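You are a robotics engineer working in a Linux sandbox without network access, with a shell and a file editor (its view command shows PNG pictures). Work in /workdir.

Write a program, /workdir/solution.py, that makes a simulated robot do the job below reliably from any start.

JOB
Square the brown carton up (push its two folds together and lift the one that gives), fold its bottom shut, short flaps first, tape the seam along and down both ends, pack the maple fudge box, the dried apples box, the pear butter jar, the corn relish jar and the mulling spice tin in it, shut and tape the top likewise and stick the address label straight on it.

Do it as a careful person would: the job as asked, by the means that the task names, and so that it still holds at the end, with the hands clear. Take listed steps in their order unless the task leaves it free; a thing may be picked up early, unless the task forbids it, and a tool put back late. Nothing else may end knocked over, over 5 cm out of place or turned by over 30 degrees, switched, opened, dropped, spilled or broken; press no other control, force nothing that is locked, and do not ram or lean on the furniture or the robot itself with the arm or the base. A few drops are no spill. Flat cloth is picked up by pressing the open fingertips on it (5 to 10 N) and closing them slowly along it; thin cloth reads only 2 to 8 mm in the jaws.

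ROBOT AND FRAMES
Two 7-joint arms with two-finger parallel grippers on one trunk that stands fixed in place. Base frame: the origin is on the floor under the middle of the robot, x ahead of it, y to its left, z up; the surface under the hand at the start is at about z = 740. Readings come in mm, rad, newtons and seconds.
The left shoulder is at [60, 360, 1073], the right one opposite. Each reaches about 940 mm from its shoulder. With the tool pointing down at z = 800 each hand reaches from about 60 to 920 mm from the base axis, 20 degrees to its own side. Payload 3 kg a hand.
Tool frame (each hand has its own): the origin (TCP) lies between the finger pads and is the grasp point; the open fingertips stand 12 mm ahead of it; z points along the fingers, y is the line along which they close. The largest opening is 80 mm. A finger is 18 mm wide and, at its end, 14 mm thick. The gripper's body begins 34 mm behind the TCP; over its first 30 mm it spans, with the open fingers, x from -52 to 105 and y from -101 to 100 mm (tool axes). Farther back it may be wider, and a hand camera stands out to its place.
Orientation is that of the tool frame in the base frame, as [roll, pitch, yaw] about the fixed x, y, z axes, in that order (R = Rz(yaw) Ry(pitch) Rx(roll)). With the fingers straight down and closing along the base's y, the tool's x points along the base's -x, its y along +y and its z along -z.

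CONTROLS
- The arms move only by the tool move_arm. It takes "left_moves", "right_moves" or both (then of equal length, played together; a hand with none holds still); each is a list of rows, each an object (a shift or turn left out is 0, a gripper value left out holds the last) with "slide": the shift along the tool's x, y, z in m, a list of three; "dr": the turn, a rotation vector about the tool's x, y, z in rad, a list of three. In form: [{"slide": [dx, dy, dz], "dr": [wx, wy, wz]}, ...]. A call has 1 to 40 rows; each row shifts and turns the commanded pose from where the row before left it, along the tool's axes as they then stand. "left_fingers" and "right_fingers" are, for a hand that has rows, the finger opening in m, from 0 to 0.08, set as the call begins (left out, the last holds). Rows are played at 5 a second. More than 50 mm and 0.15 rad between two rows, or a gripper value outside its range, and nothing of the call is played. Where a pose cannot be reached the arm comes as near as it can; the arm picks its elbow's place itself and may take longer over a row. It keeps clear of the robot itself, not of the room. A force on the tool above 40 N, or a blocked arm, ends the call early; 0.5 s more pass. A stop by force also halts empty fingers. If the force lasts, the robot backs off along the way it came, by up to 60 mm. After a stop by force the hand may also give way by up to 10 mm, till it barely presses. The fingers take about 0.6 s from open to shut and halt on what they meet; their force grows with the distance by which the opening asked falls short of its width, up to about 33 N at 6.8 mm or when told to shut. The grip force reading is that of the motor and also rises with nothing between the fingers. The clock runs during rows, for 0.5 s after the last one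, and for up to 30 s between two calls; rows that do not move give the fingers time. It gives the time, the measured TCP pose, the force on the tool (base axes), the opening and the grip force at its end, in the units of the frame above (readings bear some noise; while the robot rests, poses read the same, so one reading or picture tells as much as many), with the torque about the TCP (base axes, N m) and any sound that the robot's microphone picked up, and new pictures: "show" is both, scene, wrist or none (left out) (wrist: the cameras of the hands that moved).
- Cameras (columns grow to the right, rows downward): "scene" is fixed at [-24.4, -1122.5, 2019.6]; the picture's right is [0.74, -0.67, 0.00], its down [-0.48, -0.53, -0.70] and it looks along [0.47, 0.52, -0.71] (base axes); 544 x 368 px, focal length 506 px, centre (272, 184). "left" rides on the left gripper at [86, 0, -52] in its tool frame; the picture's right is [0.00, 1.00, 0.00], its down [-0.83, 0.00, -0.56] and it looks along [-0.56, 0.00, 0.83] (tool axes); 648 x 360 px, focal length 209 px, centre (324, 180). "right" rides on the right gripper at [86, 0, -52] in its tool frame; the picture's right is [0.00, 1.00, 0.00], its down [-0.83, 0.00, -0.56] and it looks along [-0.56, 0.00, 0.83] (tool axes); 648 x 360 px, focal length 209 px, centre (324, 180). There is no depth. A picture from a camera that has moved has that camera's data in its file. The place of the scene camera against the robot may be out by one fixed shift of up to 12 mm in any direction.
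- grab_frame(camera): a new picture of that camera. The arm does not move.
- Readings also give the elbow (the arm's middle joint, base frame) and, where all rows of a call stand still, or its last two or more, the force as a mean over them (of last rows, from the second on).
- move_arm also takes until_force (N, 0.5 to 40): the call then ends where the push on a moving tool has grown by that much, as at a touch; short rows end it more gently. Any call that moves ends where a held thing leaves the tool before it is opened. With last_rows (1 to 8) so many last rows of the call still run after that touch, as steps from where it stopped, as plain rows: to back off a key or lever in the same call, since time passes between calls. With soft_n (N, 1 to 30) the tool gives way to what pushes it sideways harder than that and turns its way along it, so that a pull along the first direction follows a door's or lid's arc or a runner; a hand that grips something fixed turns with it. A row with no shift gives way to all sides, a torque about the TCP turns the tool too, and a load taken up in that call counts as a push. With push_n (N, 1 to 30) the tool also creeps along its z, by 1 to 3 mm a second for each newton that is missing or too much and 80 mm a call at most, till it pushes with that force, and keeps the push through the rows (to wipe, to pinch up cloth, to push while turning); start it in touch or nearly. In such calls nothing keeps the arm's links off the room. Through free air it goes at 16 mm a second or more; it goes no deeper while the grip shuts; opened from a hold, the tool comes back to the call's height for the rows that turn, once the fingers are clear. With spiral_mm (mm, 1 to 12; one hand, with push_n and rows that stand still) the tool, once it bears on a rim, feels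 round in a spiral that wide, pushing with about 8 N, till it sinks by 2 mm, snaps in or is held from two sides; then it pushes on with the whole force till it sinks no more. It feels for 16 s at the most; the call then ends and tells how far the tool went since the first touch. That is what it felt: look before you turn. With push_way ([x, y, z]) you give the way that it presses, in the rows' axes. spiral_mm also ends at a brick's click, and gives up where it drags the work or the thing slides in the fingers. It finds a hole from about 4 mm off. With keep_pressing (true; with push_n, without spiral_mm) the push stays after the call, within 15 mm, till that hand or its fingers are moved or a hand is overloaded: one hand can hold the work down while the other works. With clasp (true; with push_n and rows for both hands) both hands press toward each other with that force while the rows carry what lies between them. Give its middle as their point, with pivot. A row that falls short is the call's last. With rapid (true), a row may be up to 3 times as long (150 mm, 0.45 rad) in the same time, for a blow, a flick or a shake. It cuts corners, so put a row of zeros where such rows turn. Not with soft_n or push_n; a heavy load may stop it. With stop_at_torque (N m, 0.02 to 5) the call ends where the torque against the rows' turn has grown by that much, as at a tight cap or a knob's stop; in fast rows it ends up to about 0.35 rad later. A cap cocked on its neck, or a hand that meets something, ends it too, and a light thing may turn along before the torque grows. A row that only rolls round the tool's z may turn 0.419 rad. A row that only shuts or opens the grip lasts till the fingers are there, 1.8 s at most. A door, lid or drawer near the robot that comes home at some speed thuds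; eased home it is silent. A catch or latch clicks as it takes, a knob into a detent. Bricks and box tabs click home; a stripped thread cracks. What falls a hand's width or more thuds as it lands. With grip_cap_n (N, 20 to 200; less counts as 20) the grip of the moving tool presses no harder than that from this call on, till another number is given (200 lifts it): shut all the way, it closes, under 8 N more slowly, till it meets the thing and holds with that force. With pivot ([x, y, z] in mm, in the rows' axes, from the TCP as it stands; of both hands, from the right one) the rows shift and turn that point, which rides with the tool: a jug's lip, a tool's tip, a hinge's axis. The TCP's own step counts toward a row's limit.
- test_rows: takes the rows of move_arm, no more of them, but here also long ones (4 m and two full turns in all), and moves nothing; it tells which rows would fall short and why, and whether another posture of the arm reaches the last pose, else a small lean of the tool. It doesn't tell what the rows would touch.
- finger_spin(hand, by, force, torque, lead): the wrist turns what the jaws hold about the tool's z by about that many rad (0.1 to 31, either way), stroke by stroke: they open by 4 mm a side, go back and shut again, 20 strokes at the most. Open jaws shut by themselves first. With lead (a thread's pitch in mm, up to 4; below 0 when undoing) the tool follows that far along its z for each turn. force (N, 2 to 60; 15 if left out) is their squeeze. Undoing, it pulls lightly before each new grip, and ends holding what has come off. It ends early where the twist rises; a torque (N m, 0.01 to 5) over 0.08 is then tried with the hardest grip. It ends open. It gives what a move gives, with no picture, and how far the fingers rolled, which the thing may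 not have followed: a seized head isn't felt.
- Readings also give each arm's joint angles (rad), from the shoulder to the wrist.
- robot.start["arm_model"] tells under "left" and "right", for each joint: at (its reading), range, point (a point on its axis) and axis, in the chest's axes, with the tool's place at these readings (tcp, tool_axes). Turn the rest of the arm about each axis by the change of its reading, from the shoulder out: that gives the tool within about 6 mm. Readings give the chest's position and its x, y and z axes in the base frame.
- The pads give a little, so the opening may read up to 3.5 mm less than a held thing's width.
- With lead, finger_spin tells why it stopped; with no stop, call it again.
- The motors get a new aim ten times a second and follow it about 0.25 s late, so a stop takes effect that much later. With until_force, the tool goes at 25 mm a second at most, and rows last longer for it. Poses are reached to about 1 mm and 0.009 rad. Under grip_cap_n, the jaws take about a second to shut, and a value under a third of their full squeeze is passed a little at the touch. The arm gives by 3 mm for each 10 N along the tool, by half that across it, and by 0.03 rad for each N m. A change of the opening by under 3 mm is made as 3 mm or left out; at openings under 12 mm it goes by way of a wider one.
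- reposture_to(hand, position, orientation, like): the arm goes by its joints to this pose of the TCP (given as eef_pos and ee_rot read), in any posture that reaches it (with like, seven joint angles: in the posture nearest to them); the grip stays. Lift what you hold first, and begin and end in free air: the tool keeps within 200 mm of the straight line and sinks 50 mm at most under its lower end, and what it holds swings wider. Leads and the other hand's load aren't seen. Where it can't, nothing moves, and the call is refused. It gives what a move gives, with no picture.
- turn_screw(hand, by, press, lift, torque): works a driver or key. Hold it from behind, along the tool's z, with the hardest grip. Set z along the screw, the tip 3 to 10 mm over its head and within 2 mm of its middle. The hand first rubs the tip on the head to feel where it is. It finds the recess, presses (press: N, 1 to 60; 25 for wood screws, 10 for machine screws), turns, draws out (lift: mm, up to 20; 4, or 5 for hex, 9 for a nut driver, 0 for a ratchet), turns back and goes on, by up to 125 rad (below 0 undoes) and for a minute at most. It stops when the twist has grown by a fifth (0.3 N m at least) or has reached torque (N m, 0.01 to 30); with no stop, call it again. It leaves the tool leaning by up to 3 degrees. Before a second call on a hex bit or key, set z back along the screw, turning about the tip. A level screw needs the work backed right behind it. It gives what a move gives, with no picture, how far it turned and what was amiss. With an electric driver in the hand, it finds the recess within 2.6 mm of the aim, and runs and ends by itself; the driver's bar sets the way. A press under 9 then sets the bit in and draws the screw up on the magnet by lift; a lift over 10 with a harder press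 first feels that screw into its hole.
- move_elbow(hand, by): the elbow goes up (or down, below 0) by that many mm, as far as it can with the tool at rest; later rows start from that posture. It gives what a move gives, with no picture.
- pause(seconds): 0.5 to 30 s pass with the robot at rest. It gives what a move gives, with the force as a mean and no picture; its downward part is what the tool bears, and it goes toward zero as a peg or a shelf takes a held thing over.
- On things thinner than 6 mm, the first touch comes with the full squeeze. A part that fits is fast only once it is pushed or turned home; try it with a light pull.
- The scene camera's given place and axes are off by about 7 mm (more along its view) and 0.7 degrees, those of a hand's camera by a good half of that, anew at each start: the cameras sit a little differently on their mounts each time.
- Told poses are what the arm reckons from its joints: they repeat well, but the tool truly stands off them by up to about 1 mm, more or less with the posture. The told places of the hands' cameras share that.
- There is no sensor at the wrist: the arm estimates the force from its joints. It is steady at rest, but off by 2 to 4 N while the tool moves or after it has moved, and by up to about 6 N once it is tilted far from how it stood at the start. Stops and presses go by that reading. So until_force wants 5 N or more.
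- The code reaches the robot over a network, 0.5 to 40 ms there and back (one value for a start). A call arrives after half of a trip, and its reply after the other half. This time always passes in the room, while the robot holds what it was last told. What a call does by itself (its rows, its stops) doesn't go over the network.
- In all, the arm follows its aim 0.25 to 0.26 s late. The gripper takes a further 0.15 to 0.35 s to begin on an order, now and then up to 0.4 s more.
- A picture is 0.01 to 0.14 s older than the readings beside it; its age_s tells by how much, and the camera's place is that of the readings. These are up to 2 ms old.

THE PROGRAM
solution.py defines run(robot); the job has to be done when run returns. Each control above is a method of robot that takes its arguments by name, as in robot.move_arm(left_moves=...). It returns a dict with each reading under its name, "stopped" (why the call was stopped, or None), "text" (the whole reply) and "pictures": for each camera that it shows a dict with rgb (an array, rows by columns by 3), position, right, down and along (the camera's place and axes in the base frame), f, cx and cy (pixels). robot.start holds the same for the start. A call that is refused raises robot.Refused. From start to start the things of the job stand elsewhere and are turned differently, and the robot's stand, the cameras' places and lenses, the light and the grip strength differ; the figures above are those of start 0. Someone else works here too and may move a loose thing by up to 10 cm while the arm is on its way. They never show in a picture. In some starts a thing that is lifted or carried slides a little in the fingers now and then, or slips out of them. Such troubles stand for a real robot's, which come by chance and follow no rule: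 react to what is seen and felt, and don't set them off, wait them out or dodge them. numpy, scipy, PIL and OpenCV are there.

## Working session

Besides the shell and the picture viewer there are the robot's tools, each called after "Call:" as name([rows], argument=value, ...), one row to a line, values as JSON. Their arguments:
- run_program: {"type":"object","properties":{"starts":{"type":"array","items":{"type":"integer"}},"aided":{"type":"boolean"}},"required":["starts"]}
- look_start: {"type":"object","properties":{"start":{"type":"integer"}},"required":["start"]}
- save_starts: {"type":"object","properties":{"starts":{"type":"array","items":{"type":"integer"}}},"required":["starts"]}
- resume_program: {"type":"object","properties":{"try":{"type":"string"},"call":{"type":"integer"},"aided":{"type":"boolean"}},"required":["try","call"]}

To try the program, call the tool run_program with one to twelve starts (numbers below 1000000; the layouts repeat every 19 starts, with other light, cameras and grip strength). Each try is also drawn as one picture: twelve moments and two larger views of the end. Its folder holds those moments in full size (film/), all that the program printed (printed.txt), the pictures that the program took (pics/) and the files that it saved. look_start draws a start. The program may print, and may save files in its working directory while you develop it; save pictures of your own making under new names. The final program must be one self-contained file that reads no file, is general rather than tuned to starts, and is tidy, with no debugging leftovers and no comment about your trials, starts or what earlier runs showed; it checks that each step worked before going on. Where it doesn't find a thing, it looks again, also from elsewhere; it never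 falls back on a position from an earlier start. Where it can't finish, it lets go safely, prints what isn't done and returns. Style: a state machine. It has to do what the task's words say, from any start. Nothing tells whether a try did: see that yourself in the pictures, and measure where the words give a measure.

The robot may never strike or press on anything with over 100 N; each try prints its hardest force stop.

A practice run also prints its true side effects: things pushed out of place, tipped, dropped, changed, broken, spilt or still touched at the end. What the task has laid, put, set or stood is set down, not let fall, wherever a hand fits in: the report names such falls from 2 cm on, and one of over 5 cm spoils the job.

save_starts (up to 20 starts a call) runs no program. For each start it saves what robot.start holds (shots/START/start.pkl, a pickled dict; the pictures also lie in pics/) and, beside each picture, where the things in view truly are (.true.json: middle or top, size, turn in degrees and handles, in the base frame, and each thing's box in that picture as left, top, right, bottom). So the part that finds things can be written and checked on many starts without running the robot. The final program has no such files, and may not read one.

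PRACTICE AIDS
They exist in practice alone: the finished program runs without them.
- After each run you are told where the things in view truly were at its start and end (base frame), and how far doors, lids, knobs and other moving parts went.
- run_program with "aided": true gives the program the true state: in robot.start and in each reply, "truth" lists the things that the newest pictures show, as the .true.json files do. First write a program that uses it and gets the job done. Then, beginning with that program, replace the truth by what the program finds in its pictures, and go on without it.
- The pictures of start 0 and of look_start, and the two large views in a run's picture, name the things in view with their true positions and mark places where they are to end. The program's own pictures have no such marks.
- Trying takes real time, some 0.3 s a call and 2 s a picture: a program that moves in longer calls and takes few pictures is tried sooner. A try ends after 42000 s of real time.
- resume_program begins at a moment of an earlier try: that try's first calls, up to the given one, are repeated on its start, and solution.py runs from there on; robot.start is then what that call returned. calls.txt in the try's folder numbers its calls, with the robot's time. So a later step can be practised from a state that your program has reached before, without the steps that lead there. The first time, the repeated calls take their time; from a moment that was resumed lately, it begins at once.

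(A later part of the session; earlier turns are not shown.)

```bash
cd /workdir; cat src/45_body.py src/50_plan.py
```

```text
# ---------------------------------------------------------------- the robot

REST = {LEFT: Pose((520, 330, 1060), down(0)), RIGHT: Pose((540, -480, 1060), down(0))}
REST_JOINTS = np.radians([0, 0, 0, 130, 0, 50, 0])
MIDDLE_YAW = {LEFT: -75.0, RIGHT: 50.0}
YAW_RANGE = 150.0


class Trouble(Exception):
    """A step did not work as planned."""


def rows_through(poses):
    """The rows that take a tool from the first of these poses through the others."""
    steps = [a.inv() @ b for a, b in zip(poses, poses[1:])]
    return [{"slide": (step.p / 1000).tolist(), "dr": Rotation.from_matrix(step.R).as_rotvec().tolist()}
            for step in steps]


class Body:
    """The two arms, moved along poses given in the base frame."""

    def __init__(self, robot):
        self.robot = robot
        self.state = robot.start
        self.aim = {hand: self.pose(hand) for hand in HANDS}
        chest = Pose(robot.start["chest position"])
        self.chain = {hand: Chain(robot.start["arm_model"][hand], chest) for hand in HANDS}

    def pose(self, hand):
        R = Rotation.from_euler("xyz", self.state[hand + "_ee_rot"]).as_matrix()
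        return Pose(self.state[hand + "_eef_pos"], R)

    def force(self, hand):
        return np.array(self.state[hand + "_contact_force"])

    def width(self, hand):
        return self.state[hand + "_width"]

    def joints(self, hand):
        return np.array(self.state[hand + "_joint angles"])

    def heard(self, sound):
        return any(line.startswith("heard") and sound in line for line in self.state["text"].split("\n"))

    def reaches(self, hand, pose, spare=0.0):
        """Whether a hand reaches a pose with so many mm to spare."""
        if abs(wrap(look_yaw(pose) - MIDDLE_YAW[hand])) > YAW_RANGE:
            return False
        chain = self.chain[hand]
        return chain.solve(pose.moved(unit(pose.p - chain.points[1]) * spare), REST_JOINTS) is not None

    def can_go(self, hand, *poses):
        """Asks the robot whether a hand could go through these poses from where it is."""
        answer = self.robot.test_rows(**{hand + "_moves": rows_through([self.aim[hand], *poses])})
        return "fall short" not in answer["text"]

    def solids(self, hand):
        """The gripper, then the wrist and the forearm."""
        tool = self.pose(hand)
        points = self.chain[hand].forward(self.joints(hand))[1]
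        forearm = points[3] - points[5]
        return hand_solids(self.width(hand), tool) + [
            drum(0, 0, 55, -270, -100, tool),
            drum(0, 0, 70, -70, np.linalg.norm(forearm), Pose(points[5], axes(forearm, EZ)))]

    def settle(self, *hands):
        """In free air, takes the measured poses as the commanded ones."""
        for hand in hands:
            self.aim[hand] = self.pose(hand)

    def play(self, tracks, fingers=None, **options):
        """Plays one pose a row for each hand; gives False if a touch that was asked for ended it."""
        count = len(next(iter(tracks.values())))
        for first in range(0, count, 40):
            call = dict(options)
            for hand, poses in tracks.items():
                stretch = poses[first:first + 40]
                call[hand + "_moves"] = rows_through([self.aim[hand], *stretch])
                self.aim[hand] = stretch[-1]
                if fingers and hand in fingers and first == 0:
                    call[hand + "_fingers"] = fingers[hand] / 1000
            self.state = self.robot.move_arm(**call)
            short = "short by" in self.state["text"]
            if short or self.state["stopped"]:
                self.settle(*tracks)
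                if short or "until_force" not in options:
                    raise Trouble("a move was cut short: %s" % (self.state["stopped"] or "out of reach"))
                return False
        return True

    def follow(self, paths, step=40.0, swing=8.0, **options):
        """Moves hands through equally many waypoints, by step mm and swing degrees a row at most."""
        tracks = {hand: [] for hand in paths}
        last = {hand: self.aim[hand] for hand in paths}
        for waypoints in zip(*paths.values()):
            gaps = [last[hand].gap(pose) for hand, pose in zip(paths, waypoints)]
            rows = max(1, *(math.ceil(max(mm / step, deg / swing) - 1e-6) for mm, deg in gaps))
            for hand, pose in zip(paths, waypoints):
                tracks[hand] += [last[hand].toward(pose, (i + 1) / rows) for i in range(rows)]
                last[hand] = pose
        return self.play(tracks, **options)

    def together(self, keys, **options):
        """Moves both hands through a list of {hand: pose}."""
        return self.follow({hand: [key[hand] for key in keys] for hand in HANDS}, **options)

    def go(self, hand, *poses, opening=None, **options):
        fingers = None if opening is None else {hand: opening}
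        return self.follow({hand: poses}, fingers=fingers, **options)

    def shift(self, hand, by, **options):
        return self.go(hand, self.aim[hand].moved(by), **options)

    def route(self, hand, pose, height):
        """Waypoints up to a height, over and down to a pose, the wrist turning the way it can."""
        start = self.aim[hand]
        first = start.raised(max(start.p[2], height))
        last = pose.raised(max(pose.p[2], height))
        a, b = (wrap(look_yaw(end) - MIDDLE_YAW[hand]) for end in (start, pose))
        halfway = first.swung(first.p, EZ, (b - a) / 2).toward(last.swung(last.p, EZ, (a - b) / 2), 0.5)
        return [first, halfway, last, pose]

    def travel(self, poses, height, **options):
        """Takes one or both hands through free air to these poses."""
        self.follow({hand: self.route(hand, pose, height) for hand, pose in poses.items()}, **options)
        self.settle(*poses)

    def rest(self, hand, pose=None, like=REST_JOINTS):
        """Goes by the joints, through free air, to a pose in the usual posture or in one like another."""
        pose = pose or REST[hand]
        solved = self.chain[hand].solve(pose, like)
        self.state = self.robot.reposture_to(
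            hand=hand, position=pose.p.tolist(), like=(like if solved is None else solved).tolist(),
            orientation=Rotation.from_matrix(pose.R).as_euler("xyz").tolist())
        self.settle(hand)

    def wait(self, seconds):
        self.state = self.robot.pause(seconds=seconds)

    def grip(self, hand, opening, **options):
        """Sets the opening with the hand at rest, and gives the width that results."""
        self.play({hand: [self.aim[hand]] * 3}, {hand: opening}, **options)
        return self.width(hand)


def look_yaw(pose):
    """The yaw that a hand faces, as down() takes it."""
    return yaw_of(pose.R[:, 1]) - 90


class Eyes:
    """The hands' cameras, corrected for their mounts and their colour casts."""

    def __init__(self, body):
        self.body = body
        self.mount = {hand: Pose() for hand in HANDS}
        self.gain = {hand: np.ones(3) for hand in HANDS}

    def shoot(self, hand):
        picture = self.body.robot.grab_frame(camera=hand)["pictures"][hand]
        other = RIGHT if hand == LEFT else LEFT
        return hand, picture, self.body.solids(hand)[:8] + self.body.solids(other)

    def develop(self, shot):
        hand, picture, robot_parts = shot
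        view = View(picture, self.mount[hand], self.gain[hand])
        view.cover(robot_parts)
        return view

    def look(self, *hands, hidden=()):
        views = [self.develop(self.shoot(hand)) for hand in hands]
        for view in views:
            view.cover(hidden)
        return views

    def calibrate(self, shots, tools):
        """Takes shots of the table, each with its tool pose and opening; tells whether it worked."""
        views = [self.develop(shot) for shot in shots]
        mounts = find_mounts([(shot[0], view, *tool) for shot, view, tool in zip(shots, views, tools)])
        if mounts is None:
            return False
        grid = table_grid(np.arange(600, 900, 6), np.arange(-600, 280, 6), TABLE)
        for hand in HANDS:
            wood = np.vstack([view.read(view.rgb, grid)[view.read(view.free, grid) > 0]
                              for shot, view in zip(shots, views) if shot[0] == hand])
            self.mount[hand] = self.mount[hand] @ mounts[hand]
            self.gain[hand] = self.gain[hand] * WOOD / np.median(wood, 0)
        return True


# ---------------------------------------------------------------- planning

# The carton's yaw when it is stood up, when it is taped and when it is packed.
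FIRST_YAW, TAPE_YAW, PACK_YAW = 125.0, 152.0, 163.0
OVERHANG = 34.0
PACK_DEPTH = 10.0
SPARE_OPENING = 15.0


def flat_solids(frame):
    return [block((-106, -131, 0), (256, 131, 14), frame)]


def flat_room(frame):
    """The room that the lying carton and the fingers at its folds take."""
    return [block((-108, -132, 0), (258, 132, 160), frame), block((-135, -50, 0), (290, 50, 60), frame),
            block((-190, -105, 50), (-108, 105, 160), frame), block((-245, -18, 15), (-108, 18, 160), frame)]


def standing_room(frame):
    return [drum(0, 0, 136, 0, 270, frame)]


def pack_room(frame):
    """The room that the standing carton, its open flaps and the clasping hands take."""
    return standing_room(frame) + [
        block((-104, -156, 45), (104, 156, 135), frame), block((-103, -195, 76), (103, 195, 200), frame),
        block((-18, -225, 0), (18, 225, 80), frame)]


def tape_room(frame):
    """The room that the standing carton and the gun at its far end take."""
    return standing_room(frame) + [block((-320, -32, 15), (-100, 32, 200), frame)]


def open_carton(frame):
    """The carton as it stands while it is packed."""
    carton = Carton(frame, 90)
    carton.upper, carton.lower = [-78, 0, -78, 0], SHUT
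    return carton.solids(frame)


def choose_site(room, feeder, xs, ys, yaw):
    """The site nearest to the first x and y whose room is clear of the feeder."""
    sites = [level(x, y, TABLE, yaw) for x in xs for y in ys]
    return min(sites, key=lambda site: abs(site.p[0] - xs[0]) + abs(site.p[1] - ys[0])
               - 8 * clearance(room(site), feeder, 12.0))


def drag_path(start, goal, obstacles):
    """Frames that take the flat carton to its site, as clear of other things as can be."""
    def path_by(shares):
        shift = (goal.p - start.p) * (*shares[:2], 0)
        return [start, level(*(start.p + shift), start.yaw + shares[2] * wrap(goal.yaw - start.yaw)), goal]

    def cost(path):
        frames = [a.toward(b, t) for a, b in zip(path, path[1:]) for t in (0.1, 0.3, 0.5, 0.7, 1)]
        gaps = [clearance(flat_solids(frame), obstacles, 25.0) for frame in frames]
        return sum((25 - gap) ** 2 for gap in gaps) + sum(a.gap(b)[0] for a, b in zip(path, path[1:]))

    return min((path_by(shares) for shares in itertools.product((0.5, 0, 1), repeat=3)), key=cost)[1:]


Grasp = collections.namedtuple("Grasp", "yaw pitch roll depth")


def grasp_pose(good, frame, grasp):
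    """The tool pose that takes a good standing at a frame, the fingers some depth down its sides."""
    R = turn(heading(grasp.yaw), grasp.roll) @ down(grasp.yaw, grasp.pitch)
    return tips_at(frame.at(0, 0, good.shape.height - grasp.depth / 2), R, inset=grasp.depth / 2)


def grasp_room(good, pose, obstacles):
    """The clearance of the open hand as it comes down to a grasp."""
    opening = good.shape.width + SPARE_OPENING
    return min(clearance(hand_solids(opening, pose.moved(EZ * up)), obstacles, 12.0) for up in (0, 35))


def find_grasp(body, hand, good, frame, obstacles, facing, pitches, rolls, depths):
    """The plainest grasp of a good that is clear of the obstacles and in reach, or None."""
    def awkwardness(grasp):
        return abs(wrap(grasp.yaw - facing)) / 8 + abs(grasp.pitch) + 2 * abs(grasp.roll) - 2 * grasp.depth

    yaws = facing + np.arange(0, 360, 15) if good.shape.kind == "drum" else (frame.yaw, frame.yaw + 180)
    options = sorted(itertools.starmap(Grasp, itertools.product(yaws, pitches, rolls, depths)), key=awkwardness)
    best, most = None, 1.5
    for grasp in options:
        pose = grasp_pose(good, frame, grasp)
        room = grasp_room(good, pose, obstacles)
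        if room > most and body.reaches(hand, pose) and body.reaches(hand, pose.moved(EZ * 90)):
            best, most = grasp, room + 1
            if room > 5:
                break
    return best


def carry_height(good, start, goal, obstacles):
    """The least lift with which a hand takes a good from one tool pose to another."""
    for lift in (25.0, 62.0, 90.0):
        poses = [start.toward(goal, share).moved(EZ * lift) for share in np.linspace(0, 1, 12)]
        load = [drum(*pose.p[:2], good.shape.length * 0.6, TABLE + lift - 4, pose.p[2]) for pose in poses]
        hands = [part for pose in poses for part in hand_solids(good.shape.width, pose)]
        if clearance(load + hands, obstacles, 6.0) > 5:
            return lift
    return 200.0


# Where each good goes in the carton, in the order of packing: x, y and the pitch of the hand.
# The boxes fill one row; the round things come down beside them.
SLOTS = {"maple fudge box": (-56, 24, 14), "dried apples box": (59, 23, 12),
         "pear butter jar": (-62, -25, 14), "corn relish jar": (62, -25, 14),
         "mulling spice tin": (-1, -21, -10)}


class Layout:
    """What stands where on the table, and where the work is done."""

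    def __init__(self, body, edges, label, gun, flat, goods):
        self.body = body
        self.front, self.left = edges
        self.label, self.flat = label, flat
        self.gun = self.gun_home = gun
        self.goods = sorted(goods, key=lambda good: list(SLOTS).index(good.name))
        feeder = feeder_solids(label)
        self.flat_site = choose_site(flat_room, feeder, self.front + 131 - OVERHANG - np.arange(0, 25, 8),
                                     np.arange(-125, -200, -10), -90)
        nearest = self.front + 76
        xs, ys = np.arange(max(nearest, 636), nearest - 1, -5), np.arange(-70, -160, -5)
        self.first_site = choose_site(standing_room, feeder, xs, ys, FIRST_YAW)
        self.pack_site = choose_site(pack_room, feeder, xs, ys, PACK_YAW)
        x = max(nearest, 622)
        self.tape_site = choose_site(tape_room, feeder, [x], x - 792 - np.arange(0, 50, 5), TAPE_YAW)
        self.kept_free = (flat_room(self.flat_site) + standing_room(self.first_site)
                          + pack_room(self.pack_site) + tape_room(self.tape_site))

    def around(self, frame, reach):
        """The part of the table within reach of a frame."""
        x, y, _ = np.clip(frame.p, (self.front, -900, 0), (950, self.left, TABLE))
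        return max(x - reach, self.front), min(x + reach, 950), max(y - reach, -900), min(y + reach, self.left)

    def obstacles(self, but=None):
        """What stands on the table, the carton aside."""
        solids = feeder_solids(self.label) + gun_solids(self.gun)
        for good in self.goods:
            if good is not but and not good.packed:
                solids += good.solids()
        return solids

    def packing_grasp(self, good, carton):
        """How the left hand takes a good when its turn to be packed has come, or None."""
        later = self.goods[self.goods.index(good) + 1:]
        obstacles = feeder_solids(self.label) + carton
        obstacles += [other.solids()[0] for other in later if not other.packed]
        return find_grasp(self.body, LEFT, good, good.frame, obstacles, PACK_YAW + 90,
                          [SLOTS[good.name][2]], [0], [PACK_DEPTH])

    def is_ready(self, good):
        """Whether a good is out of the way and can be packed from where it stands."""
        return (clearance(good.solids(), self.kept_free) > 8
                and self.packing_grasp(good, open_carton(self.pack_site)) is not None)

    def would_be_ready(self, goods, moved, spot):
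        moved.frame, before = spot, moved.frame
        ready = all(self.is_ready(good) for good in goods)
        moved.frame = before
        return ready

    def parking_grasp(self, hands, good, frame, obstacles):
        """The first of these hands that can take a good and its grasp, or None."""
        for hand in hands:
            grasp = find_grasp(self.body, hand, good, frame, obstacles, -40 if hand == LEFT else 30,
                               (0, 10, 20, 30, 40), (0, -12, 12), (22, 15))
            if grasp:
                return hand, grasp
        return None

    def free_spots(self, good, obstacles, near, yaw):
        """Places with room round them for a good and the fingers, the nearest to a point first."""
        spots = [level(x, y, TABLE, yaw) for x in np.arange(self.front + good.shape.width / 2 + 20, 860, 12)
                 for y in np.arange(self.left - good.shape.length / 2 - 12, -250, -12)]
        spots.sort(key=lambda spot: np.linalg.norm((spot.p - near) * (0.6, 1, 0)))
        for side in (26, 16):
            half = vec(good.shape.length / 2 + 10, good.shape.width / 2 + side, 0)
            for spot in spots:
                if clearance([block(-half, half + (0, 0, 80), spot)], obstacles, 1.0) > 0:
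                    yield spot

    def parking_move(self, good, carton):
        """How to carry a good to where it is ready, or to the left hand: (hand, grasp, spot), or None."""
        obstacles = self.obstacles(but=good) + carton
        hand, grasp = self.parking_grasp(HANDS, good, good.frame, obstacles) or (None, None)
        if hand is None:
            return None
        if hand == LEFT:
            spots = self.free_spots(good, obstacles, self.pack_site.at(40, -330, 0), PACK_YAW + 90)
            spots = (spot for spot in spots if clearance(good.solids(spot), self.kept_free) > 12)
        else:
            spots = self.free_spots(good, obstacles, vec(self.front + 120, 0, TABLE), 0)
        ready = [good] + [other for other in self.goods if not other.packed and self.is_ready(other)]
        for spot in itertools.islice(spots, 200):
            pose = grasp_pose(good, spot, grasp._replace(yaw=spot.yaw, roll=0))
            if grasp_room(good, pose, obstacles) > 5 and self.body.reaches(hand, pose):
                if hand == LEFT and self.would_be_ready(ready, good, spot):
                    return hand, grasp, spot
                if hand == RIGHT and self.parking_grasp([LEFT], good, spot, obstacles):
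                    return hand, grasp, spot
        return None

    def sliding_move(self, good, carton):
        """How to draw a good out of a tight place by its top: (hand, tool pose, shift), or None."""
        obstacles = self.obstacles(but=good) + carton
        shifts = [heading(180 + side) * mm for mm in (55, 80, 105) for side in (0, 30, -30, 60, -60)]
        for shift in shifts:
            way = [good.solids(good.frame.moved(shift * share))[0] for share in (0.5, 1)]
            if good.frame.p[0] + shift[0] > self.front + 50 and clearance(way, obstacles) > 4:
                if self.parking_grasp(HANDS, good, good.frame.moved(shift), obstacles):
                    break
        else:
            return None
        end = good.frame.R[:, 0] * -np.sign(good.frame.R[0, 0]) * (good.shape.length - good.shape.width) * 0.7
        for pitch, share, hand, side in itertools.product((0, 10, 20), (0, 0.6, 1.15), HANDS, (0, 45, -45)):
            point = good.frame.at(0, 0, good.shape.height) + end * share
            yaw = yaw_of(point - self.body.chain[hand].points[1]) + side
            pose = tips_at(point, down(yaw, pitch), edge=9 if pitch else 0)
            fingers = [part for at in (pose, pose.moved(shift)) for part in hand_solids(0, at)]
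            if clearance(fingers, obstacles) > 2.5 and self.body.reaches(hand, pose.moved(-EZ * 4)):
                return hand, pose, shift
        return None
```

```bash
cd /workdir; cat src/10_geom.py src/40_things.py
```

```text
import collections
import contextlib
import copy
import functools
import itertools
import math

import cv2
import numpy as np
from scipy import ndimage, optimize, spatial
from scipy.spatial.transform import Rotation

LEFT, RIGHT = "left", "right"
HANDS = (LEFT, RIGHT)
EX, EY, EZ = np.eye(3)
TABLE = 740.0
TIP = 12.0


# ---------------------------------------------------------------- geometry

def vec(*values):
    return np.array(values, float)


def unit(v):
    v = np.asarray(v, float)
    return v / np.linalg.norm(v)


def turn(axis, degrees):
    """Rotation matrix about an axis."""
    return Rotation.from_rotvec(unit(axis) * math.radians(degrees)).as_matrix()


def heading(degrees):
    """Level unit vector at this yaw."""
    return vec(math.cos(math.radians(degrees)), math.sin(math.radians(degrees)), 0)


def yaw_of(v):
    return math.degrees(math.atan2(v[1], v[0]))


def wrap(degrees, period=360.0):
    return (degrees + period / 2) % period - period / 2


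def axes(z, x=None, y=None):
    """Tool axes from the fingers' direction and a hint for x or y."""
    z = unit(z)
    if x is None:
        x = np.cross(y, z)
    x = np.asarray(x, float)
    x = unit(x - z * (x @ z))
    return np.column_stack([x, np.cross(z, x), z])


def down(yaw=0.0, tilt=0.0):
    """Fingers down with the camera looking toward this yaw, and tilted that way."""
    return turn(heading(yaw - 90), tilt) @ axes(-EZ, -heading(yaw))


def sin_cos(degrees):
    return math.sin(math.radians(degrees)), math.cos(math.radians(degrees))


class Pose:
    """A rigid frame: origin p in mm and axes R."""

    def __init__(self, p=(0, 0, 0), R=np.eye(3)):
        self.p = np.array(p, float)
        self.R = np.array(R, float)

    def __matmul__(self, other):
        if isinstance(other, Pose):
            return Pose(self.p + self.R @ other.p, self.R @ other.R)
        return np.asarray(other, float) @ self.R.T + self.p

    def inv(self):
        return Pose(-self.R.T @ self.p, self.R.T)

    def at(self, *point):
        return self @ vec(*point)

    def moved(self, shift):
        return Pose(self.p + shift, self.R)

    def ahead(self, mm):
        return self.moved(self.R[:, 2] * mm)

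    def raised(self, z):
        return Pose((self.p[0], self.p[1], z), self.R)

    def swung(self, centre, axis, degrees):
        R = turn(axis, degrees)
        return Pose(centre + R @ (self.p - centre), R @ self.R)

    def gap(self, other):
        """Distance in mm and angle in degrees to another pose."""
        angle = Rotation.from_matrix(self.R.T @ other.R).magnitude()
        return float(np.linalg.norm(self.p - other.p)), math.degrees(angle)

    def toward(self, other, share):
        rotvec = Rotation.from_matrix(self.R.T @ other.R).as_rotvec()
        R = self.R @ Rotation.from_rotvec(rotvec * share).as_matrix()
        return Pose(self.p + (other.p - self.p) * share, R)

    @property
    def yaw(self):
        return yaw_of(self.R[:, 0])


def level(x, y, z, yaw):
    return Pose((x, y, z), turn(EZ, yaw))


def tips_at(point, R, edge=0.0, inset=0.0):
    """The tool pose with the fingertips at a point; edge picks a spot across their width."""
    return Pose(point - R @ vec(edge, 0, TIP - inset), R)


class Chain:
    """Kinematics of one arm, from the model that the robot gives."""

    def __init__(self, model, chest):
        self.rest = np.array(model["at"])
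        self.low, self.high = np.array(model["range"]).T
        self.points = chest @ np.array(model["point"])
        self.axes = np.array([unit(chest.R @ a) for a in model["axis"]])
        tool = Rotation.from_matrix(np.array(model["tool_axes"]).T).as_matrix()
        self.tool = chest @ Pose(model["tcp"], tool)

    def forward(self, q):
        """Tool pose, joint points and joint axes at these angles."""
        turns = Rotation.from_rotvec(self.axes * (q - self.rest)[:, None]).as_matrix()
        R, p = np.eye(3), np.zeros(3)
        points, joint_axes = np.empty((7, 3)), np.empty((7, 3))
        for i in range(7):
            points[i], joint_axes[i] = R @ self.points[i] + p, R @ self.axes[i]
            R = R @ turns[i]
            p = points[i] - R @ self.points[i]
        return Pose(p, R) @ self.tool, points, joint_axes

    def solve(self, goal, q, margin=0.06, rounds=40):
        """Joint angles near q that reach the goal, or None."""
        q = np.array(q, float)
        low, high = self.low + margin, self.high - margin
        high[3], low[3] = self.high[3] - margin, 0.55
        for _ in range(rounds):
            tool, points, joint_axes = self.forward(q)
            twist = Rotation.from_matrix(goal.R @ tool.R.T).as_rotvec()
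            error = np.r_[(goal.p - tool.p) / 300, twist]
            if np.abs(error).max() < 2e-3:
                return q
            J = np.vstack([np.cross(joint_axes, tool.p - points).T / 300, joint_axes.T])
            for _ in range(2):
                step = J.T @ np.linalg.solve(J @ J.T + 2e-3 * np.eye(6), error)
                J = J * ~(((q <= low) & (step < 0)) | ((q >= high) & (step > 0)))
            q = np.clip(q + step * min(1, 0.4 / max(np.abs(step).max(), 1e-9)), low, high)
        return None


# ---------------------------------------------------------------- the things of the job

# A colour is its tones against the wood, from shade to glare, and how far they may stray.
YELLOW = [(-0.15, 0.07, -0.45), (0.15, 0.0, -0.38)], (0.22, 0.10, 0.13)
GREEN = [(-0.40, -0.68, -0.15), (0.0, -0.55, -0.15)], (0.35, 0.20, 0.20)
GOLD = [(-0.5, 0.0, -0.38), (-0.05, -0.06, -0.30), (0.32, -0.13, -0.14)], (0.22, 0.09, 0.10)
SILVER = [(-0.2, -0.19, 0.30), (0.2, -0.20, 0.33), (0.55, -0.21, 0.38)], (0.22, 0.10, 0.12)
WHITE = [(0.35, -0.19, 0.35)], (0.28, 0.10, 0.13)
MAROON = [(-1.25, 0.52, 0.30), (-0.85, 0.38, 0.32), (-0.5, 0.19, 0.36)], (0.28, 0.17, 0.13)
RED = [(-0.45, 0.85, 0.27)], (0.40, 0.28, 0.20)
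TIMBER = [(0.0, 0.0, 0.0)], (0.60, 0.10, 0.13)

HALF_LONG, HALF_WIDE, BOARD, FLAP = 105.0, 75.0, 3.5, 75.0
LONG_HINGE, SHORT_HINGE = 55.6, 52.0
STRAIGHT, SHUT = (0, 0, 0, 0), (90, 90, 90, 90)
RIGHT_SIDE, FAR_END, LEFT_SIDE, NEAR_END = range(4)

LABEL_LONG, LABEL_WIDE, LABEL_HIGH = 114.0, 76.0, 75.0
ROLLER, ROLLER_RADIUS = vec(238, -33, 29.5), 10.0
# The tool's pose in the gun's frame. The handle and the roll bear on the palm, which steadies the gun.
GUN_GRIP = Pose((45.3, 0, 12.3), down(0, 3))


def gun_solids(frame=Pose()):
    """The tape gun on its side, in a frame under its handle: handle, hub, roll, roller."""
    return [block((-58, -10, 14), (68, 10, 46), frame), drum(129.5, 28, 38, 8, 56.5, frame),
            drum(129.5, 28, 53, 8, 56, frame), drum(238, -33, 10, 3, 55, frame)]


def feeder_solids(frame=Pose()):
    """The label and its feeder, in a frame under the label's free end."""
    half = LABEL_WIDE / 2
    return [block((0, -half, LABEL_HIGH - 0.3), (LABEL_LONG, half, LABEL_HIGH), frame),
            block((23, -59, 0), (141, 59, LABEL_HIGH - 1), frame)]


class Shape(collections.namedtuple("Shape", "kind length width height colour")):
    """A box, a standing drum or a lying drum (a roll), in a frame on the table under its middle."""

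    def bounds(self, frame=Pose()):
        if self.kind == "drum":
            return [drum(0, 0, self.width / 2, 0, self.height, frame)]
        half = vec(self.length, self.width, 0) / 2
        return [block(-half, half + (0, 0, self.height), frame)]

    def solids(self, frame=Pose()):
        if self.kind != "roll":
            return self.bounds(frame)
        axis = frame @ Pose(EZ * self.height / 2, turn(EX, 90))
        return [drum(0, 0, self.height / 2, -self.width / 2, self.width / 2, axis)]

    def toppled(self):
        """The other ways in which the thing may come to lie."""
        _, length, width, height, colour = self
        if self.kind == "box":
            return [Shape("box", length, height, width, colour), Shape("box", width, height, length, colour)]
        return [Shape("roll", width, height, width, None), self._replace(colour=None)]


class Good:
    """One of the things to be packed."""

    def __init__(self, name, *shape):
        self.name = name
        self.upright = self.shape = Shape(*shape)
        self.frame = None
        self.packed = self.fallen = False

    def solids(self, frame=None):
        return self.shape.bounds(frame or self.frame)


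def the_goods():
    return [Good("maple fudge box", "box", 85, 48, 36, YELLOW),
            Good("dried apples box", "box", 75, 50, 44, GREEN),
            Good("mulling spice tin", "drum", 54, 54, 40, MAROON),
            Good("corn relish jar", "drum", 48, 48, 47, SILVER),
            Good("pear butter jar", "drum", 48, 48, 47, GOLD)]


def carton_solids(frame, skew, upper, lower):
    """Four walls, four upper and four lower flaps, round the z of a frame in their middle.

    Sides come in the order +y, -x, -y, +x; a flap is straight at 0 and shut at 90 degrees.
    """
    a, b = EX * HALF_LONG, heading(skew) * HALF_WIDE
    walls, flaps = [], {1: [], -1: []}
    for k, (middle, way) in enumerate(((b, -a), (-a, -b), (-b, a), (a, b))):
        half, hinge = np.linalg.norm(way), SHORT_HINGE if k % 2 else LONG_HINGE
        side = frame @ level(*middle, yaw_of(way))
        walls.append(block((-half, -BOARD, -hinge), (half, 0, hinge), side))
        for up, angle in ((1, upper[k]), (-1, lower[k])):
            fold = side @ Pose((0, -BOARD / 2, up * hinge), turn(EX, -up * angle))
            flaps[up].append(block((3 - half, -BOARD / 2, 0), (half - 3, BOARD / 2, up * FLAP), fold))
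    return walls + flaps[1] + flaps[-1]


def lying_solids(opened):
    """The carton on its front wall, in a frame under that wall's middle, x toward the far fold."""
    middle = vec(0, 0, BOARD) + HALF_WIDE * turn(EY, -opened)[:, 0]
    return carton_solids(Pose(middle, np.column_stack([-EX, -EZ, -EY])), opened, STRAIGHT, STRAIGHT)


class Carton:
    """The standing carton; its frame is on the table under it, x along the seam toward the robot."""

    def __init__(self, frame, skew):
        self.frame, self.skew = frame, skew
        self.upper, self.lower = list(STRAIGHT), STRAIGHT

    @property
    def middle(self):
        return LONG_HINGE + (FLAP if self.lower == STRAIGHT else BOARD / 2)

    @property
    def top(self):
        """The height of the shut long flaps over the table."""
        return self.middle + LONG_HINGE + BOARD / 2

    @property
    def upper_end(self):
        return "top" if self.lower == SHUT else "bottom"

    def solids(self, frame=Pose()):
        return carton_solids(frame @ Pose(EZ * self.middle), self.skew, self.upper, self.lower)

    def over(self, x, y, height=0.0):
        """A point given from the middle of the shut top."""
        return self.frame.at(x, y, self.top + height)

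    def inward(self, side):
        """The yaw that points from a side to the middle."""
        return self.frame.yaw - 90 + 90 * side

    def on_flap(self, side, angle, radius, along=0.0, face=1):
        """A point on the outer (1) or inner (-1) face of an upper flap, were it at this angle."""
        s, c = sin_cos(angle)
        reach, hinge = (HALF_LONG, SHORT_HINGE) if side % 2 else (HALF_WIDE, LONG_HINGE)
        out = reach + BOARD / 2 - radius * s + face * BOARD / 2 * c
        up = self.middle + hinge + radius * c + face * BOARD / 2 * s
        return self.frame.at(along, 0, up) - heading(self.inward(side)) * out

    def squared(self, side):
        """The carton as it would stand if it were pushed square while one long side is held."""
        square = copy.copy(self)
        shift = (heading(self.skew) - EY) * HALF_WIDE * (1 if side == RIGHT_SIDE else -1)
        square.frame, square.skew = self.frame @ Pose(shift), 90
        return square

    def flap_support(self, views, side, angle, spread):
        """How well an upper flap's edges would show at this angle."""
        trial = copy.copy(self)
        trial.upper = self.upper[:side] + [angle] + self.upper[side + 1:]
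        others = trial.solids()
        flap = others.pop(4 + side)
        score, length = edge_score([flap], self.frame, views, 8.0, others, spread)
        return score * length / (length + 150)

    def measure(self, views, reach, flaps, skews):
        """Fits the place, the skew and the flaps {side: (low, high)}; gives the fit's score."""
        self.frame, _ = fit(self.solids(), self.frame, views, reach, 6 + reach / 5, 10.0)
        for spread, step in ((1, 3.0), (0, 1.0)):
            for side, (low, high) in flaps.items():
                if not spread:
                    low, high = self.upper[side] - 3, self.upper[side] + 3
                self.upper[side] = max(np.arange(low, high + 0.1, step),
                                       key=lambda angle: self.flap_support(views, side, angle, spread))
            found = []
            for self.skew in self.skew + step * np.array(skews):
                found.append((*fit(self.solids(), self.frame, views, 0, 2, 10.0, keep=1), self.skew))
            self.frame, score, self.skew = max(found, key=lambda result: result[1])
        return score

    def tape_shown(self, views):
        """The shares of the seam and of the two ends below it that differ from the board beside them."""
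        seam, depths = self.frame.R[:, 0], range(-12, -40, -3)
        runs = [(EZ, [(x, 0) for x in range(-95, 96, 10)])]
        runs += [(seam * end, [((HALF_LONG + BOARD) * end, depth) for depth in depths]) for end in (-1, 1)]
        shares = []
        for normal, line in runs:
            grid = np.array([[self.over(x, y, height) for x, height in line] for y in (-45, -10, 10, 45)])
            taped = np.zeros(len(line), bool)
            for view in views:
                if unit(view.frame.p - grid.mean((0, 1))) @ normal > 0.15:
                    contrast = np.tensordot(vec(-1, 1, 1, -1) / 2, view.read(view.tones(), grid), 1)
                    differs = np.linalg.norm(contrast * (0.25, 1, 0.5), axis=1) > 0.05
                    taped |= differs & view.read(view.free, grid).all(0)
            shares.append(taped.mean())
        return shares

    def find_label(self, views):
        """The frame under the middle of a label on the top, in the carton's own, or None."""
        half = vec(LABEL_LONG, LABEL_WIDE, 0) / 2
        sheet = [block(EZ * (self.top - 0.3) - half, EZ * self.top + half)]
        x, y, _ = self.frame.p
        _, frame = find_shape(views, sheet, sheet, WHITE, (x - 70, x + 70, y - 70, y + 70),
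                              self.frame.yaw + np.arange(-30, 31, 3.0))
        return frame and self.frame.inv() @ frame


# ---------------------------------------------------------------- finding them

def likeness(tones, colour):
    """How much tones look like a colour; the colour None stands for anything but wood."""
    if colour is None:
        return 1 - likeness(tones, TIMBER) ** 0.5
    samples, stray = map(np.float32, colour)
    return np.exp(-0.5 * np.min([(((tones - sample) / stray) ** 2).sum(-1) for sample in samples], 0))


def colour_map(views, colour, grid):
    """How much the points of a grid look like a colour, and in how many views they show."""
    sight = np.array([view.read(view.free, grid) > 0 for view in views])
    like = np.array([view.read(likeness(view.tones(), colour), grid) for view in views])
    return (like * sight).sum(0) / np.maximum(sight.sum(0), 1), sight.sum(0)


def colour_places(views, faces, colour, area, yaws, taken=(), keep=3):
    """Where in an area (x0, x1, y0, y1) the tops of these solids match a colour: (match, frame)."""
    cell = 2.0
    reach = max(np.linalg.norm(face.corners[:, :2], axis=1).max() for face in faces) + 12
    rim = math.ceil(reach / cell)
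    xs, ys = (np.arange(low - rim * cell, high + rim * cell, cell) for low, high in (area[:2], area[2:]))
    top = max(face.corners[:, 2].max() for face in faces)
    grid = table_grid(xs, ys, TABLE + top)
    like = colour_map(views, colour, grid)[0].astype(np.float32)
    for solid in taken:
        like[solid.distance(grid * (1, 1, 0) + (0, 0, solid.corners[:, 2].mean())) < 2] = 0
    local = table_grid(*[np.arange(-rim, rim + 1) * cell] * 2, 0)
    scores = []
    for yaw in yaws:
        spots = local @ turn(EZ, yaw)
        outside = np.min([(spots @ face.normals[:-2].T - face.offsets[:-2]).max(-1) for face in faces], 0)
        inner, band = outside < -1, (outside > 3) & (outside < 10)
        scores.append(cv2.filter2D(like, -1, inner / inner.sum() - 0.8 * band / band.sum()))
    best, which = np.max(scores, 0)[rim:-rim, rim:-rim], np.argmax(scores, 0)[rim:-rim, rim:-rim]
    peaks = np.argwhere((best == ndimage.maximum_filter(best, 15)) & (best > 0.15))
    peaks = sorted(peaks, key=lambda p: -best[p[0], p[1]])[:keep]
    return [(best[i, j], level(xs[i + rim], ys[j + rim], TABLE, yaws[which[i, j]])) for i, j in peaks]


def find_shape(views, solids, faces, colour, area, yaws, taken=()):
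    """A thing known by its shape and the colour of some top faces: (sureness, frame or None)."""
    found = [(0.9, None)]
    for match, frame in colour_places(views, faces, colour, area, yaws, taken):
        swing = yaws[1] - yaws[0] if len(yaws) > 1 else 0
        frame, score = fit(solids, frame, views, 3 if colour else 12, swing if colour else 45 * bool(swing), keep=1)
        if score > 0.38:
            found.append((match + score, frame))
    return max(found, key=lambda pair: pair[0])


def find_good(views, shape, area, taken=()):
    yaws = [0] if shape.kind == "drum" else np.arange(-90, 90, 7.5)
    return find_shape(views, shape.solids(), shape.bounds(), shape.colour, area, yaws, taken)


def find_gun(views, area):
    return find_shape(views, gun_solids(), gun_solids()[:2], RED, area, np.arange(-180, 180, 5.0))[1]


def find_label(views, area):
    """The frame under the label's free end, x along the label, or None."""
    middle = Pose((LABEL_LONG / 2, 0, 0))
    sheet = [block((-LABEL_LONG / 2, -LABEL_WIDE / 2, 0), (LABEL_LONG / 2, LABEL_WIDE / 2, LABEL_HIGH))]
    found = [fit(feeder_solids(), frame @ level(0, 0, 0, half_turn) @ middle.inv(), views, 15, 8)
             for _, frame in colour_places(views, sheet, WHITE, area, np.arange(-90, 90, 6.0), keep=2)
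             for half_turn in (0, 180)]
    frame, score = max(found, key=lambda pair: pair[1], default=(None, 0))
    return fit(feeder_solids()[:1], frame, views, 3, 2, keep=1)[0] if score > 0.5 else None


def find_flat_carton(views, area):
    """Looks for the two dark slots of the flat carton, then for its edges."""
    xs, ys = np.arange(area[0] - 140, area[1] + 140, 2.0), np.arange(area[2] - 140, area[3] + 140, 2.0)
    grid = table_grid(xs, ys, TABLE + 3 * BOARD)
    wood, sight = colour_map(views, TIMBER, grid)
    dark = np.max([view.read(-view.tones()[..., 0] * view.free, grid) for view in views], 0)
    lines = np.clip(cv2.morphologyEx(dark, cv2.MORPH_TOPHAT, np.ones((9, 9), np.uint8)), 0, 0.8)
    local = table_grid(*[np.arange(-70, 71) * 2.0] * 2, 0)
    places = []
    for yaw in np.arange(-180, 0, 2.0):
        x, y, _ = np.abs(np.moveaxis(local @ turn(EZ, yaw), 2, 0))
        slots, board = (x < 3) & (y > 58) & (y < 128), (x < 100) & (y < 120) & (x > 12)
        score = cv2.filter2D(lines, -1, slots / slots.sum() - board / board.sum())
        score *= cv2.filter2D(wood.astype(np.float32), -1, board / board.sum())
        i, j = np.unravel_index(score[70:-70, 70:-70].argmax(), (len(xs) - 140, len(ys) - 140))
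        places.append((score[i + 70, j + 70], level(xs[i + 70], ys[j + 70], TABLE, yaw)))
    slot = Pose((HALF_LONG - 2 * HALF_WIDE, 0, 0))
    found = [fit(lying_solids(2), frame @ level(0, 0, 0, half_turn) @ slot, views, 9, 2, 10, keep=2)
             for _, frame in sorted(places, key=lambda pair: -pair[0])[:2] for half_turn in (0, 180)]
    frame, score = max(found, key=lambda pair: pair[1])
    return frame if score > 0.3 else None


def find_lying_carton(views, frame, angles, reach):
    """The carton lying near a frame, opened by one of these angles: (frame, angle, score)."""
    found = [(*fit(lying_solids(angle), frame, views, reach, 3 + reach / 9, 10.0, keep=3), angle) for angle in angles]
    frame, _, angle = max(found, key=lambda result: result[1])
    found = [(*fit(lying_solids(angle + more), frame, views, 3, 1, 10.0, keep=1), angle + more)
             for more in (-2, -1, 0, 1, 2)]
    frame, score, angle = max(found, key=lambda result: result[1])
    return frame, angle, score


def find_table_edges(views):
    """The x of the table's front edge and the y of its left edge."""
    xs, ys = np.arange(400, 960, 2.0), np.arange(-700, 700, 2.0)
    grid = table_grid(xs, ys, TABLE)
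    bare = np.zeros(grid.shape[:2])
    for view in views:
        _, red, blue = np.moveaxis(view.read(view.tones(), grid), 2, 0)
        bare += np.where((red < -0.13) & (blue > 0.22), 1, -0.5) * (view.read(view.free, grid) > 0)
    off = np.sign(bare)
    front = np.cumsum(off[:, (ys > -500) & (ys < 250)].sum(1))
    left = np.cumsum(off[xs > xs[front.argmax()]].sum(0)[::-1])
    return xs[front.argmax()] + 1, ys[::-1][left.argmax()] - 1
```

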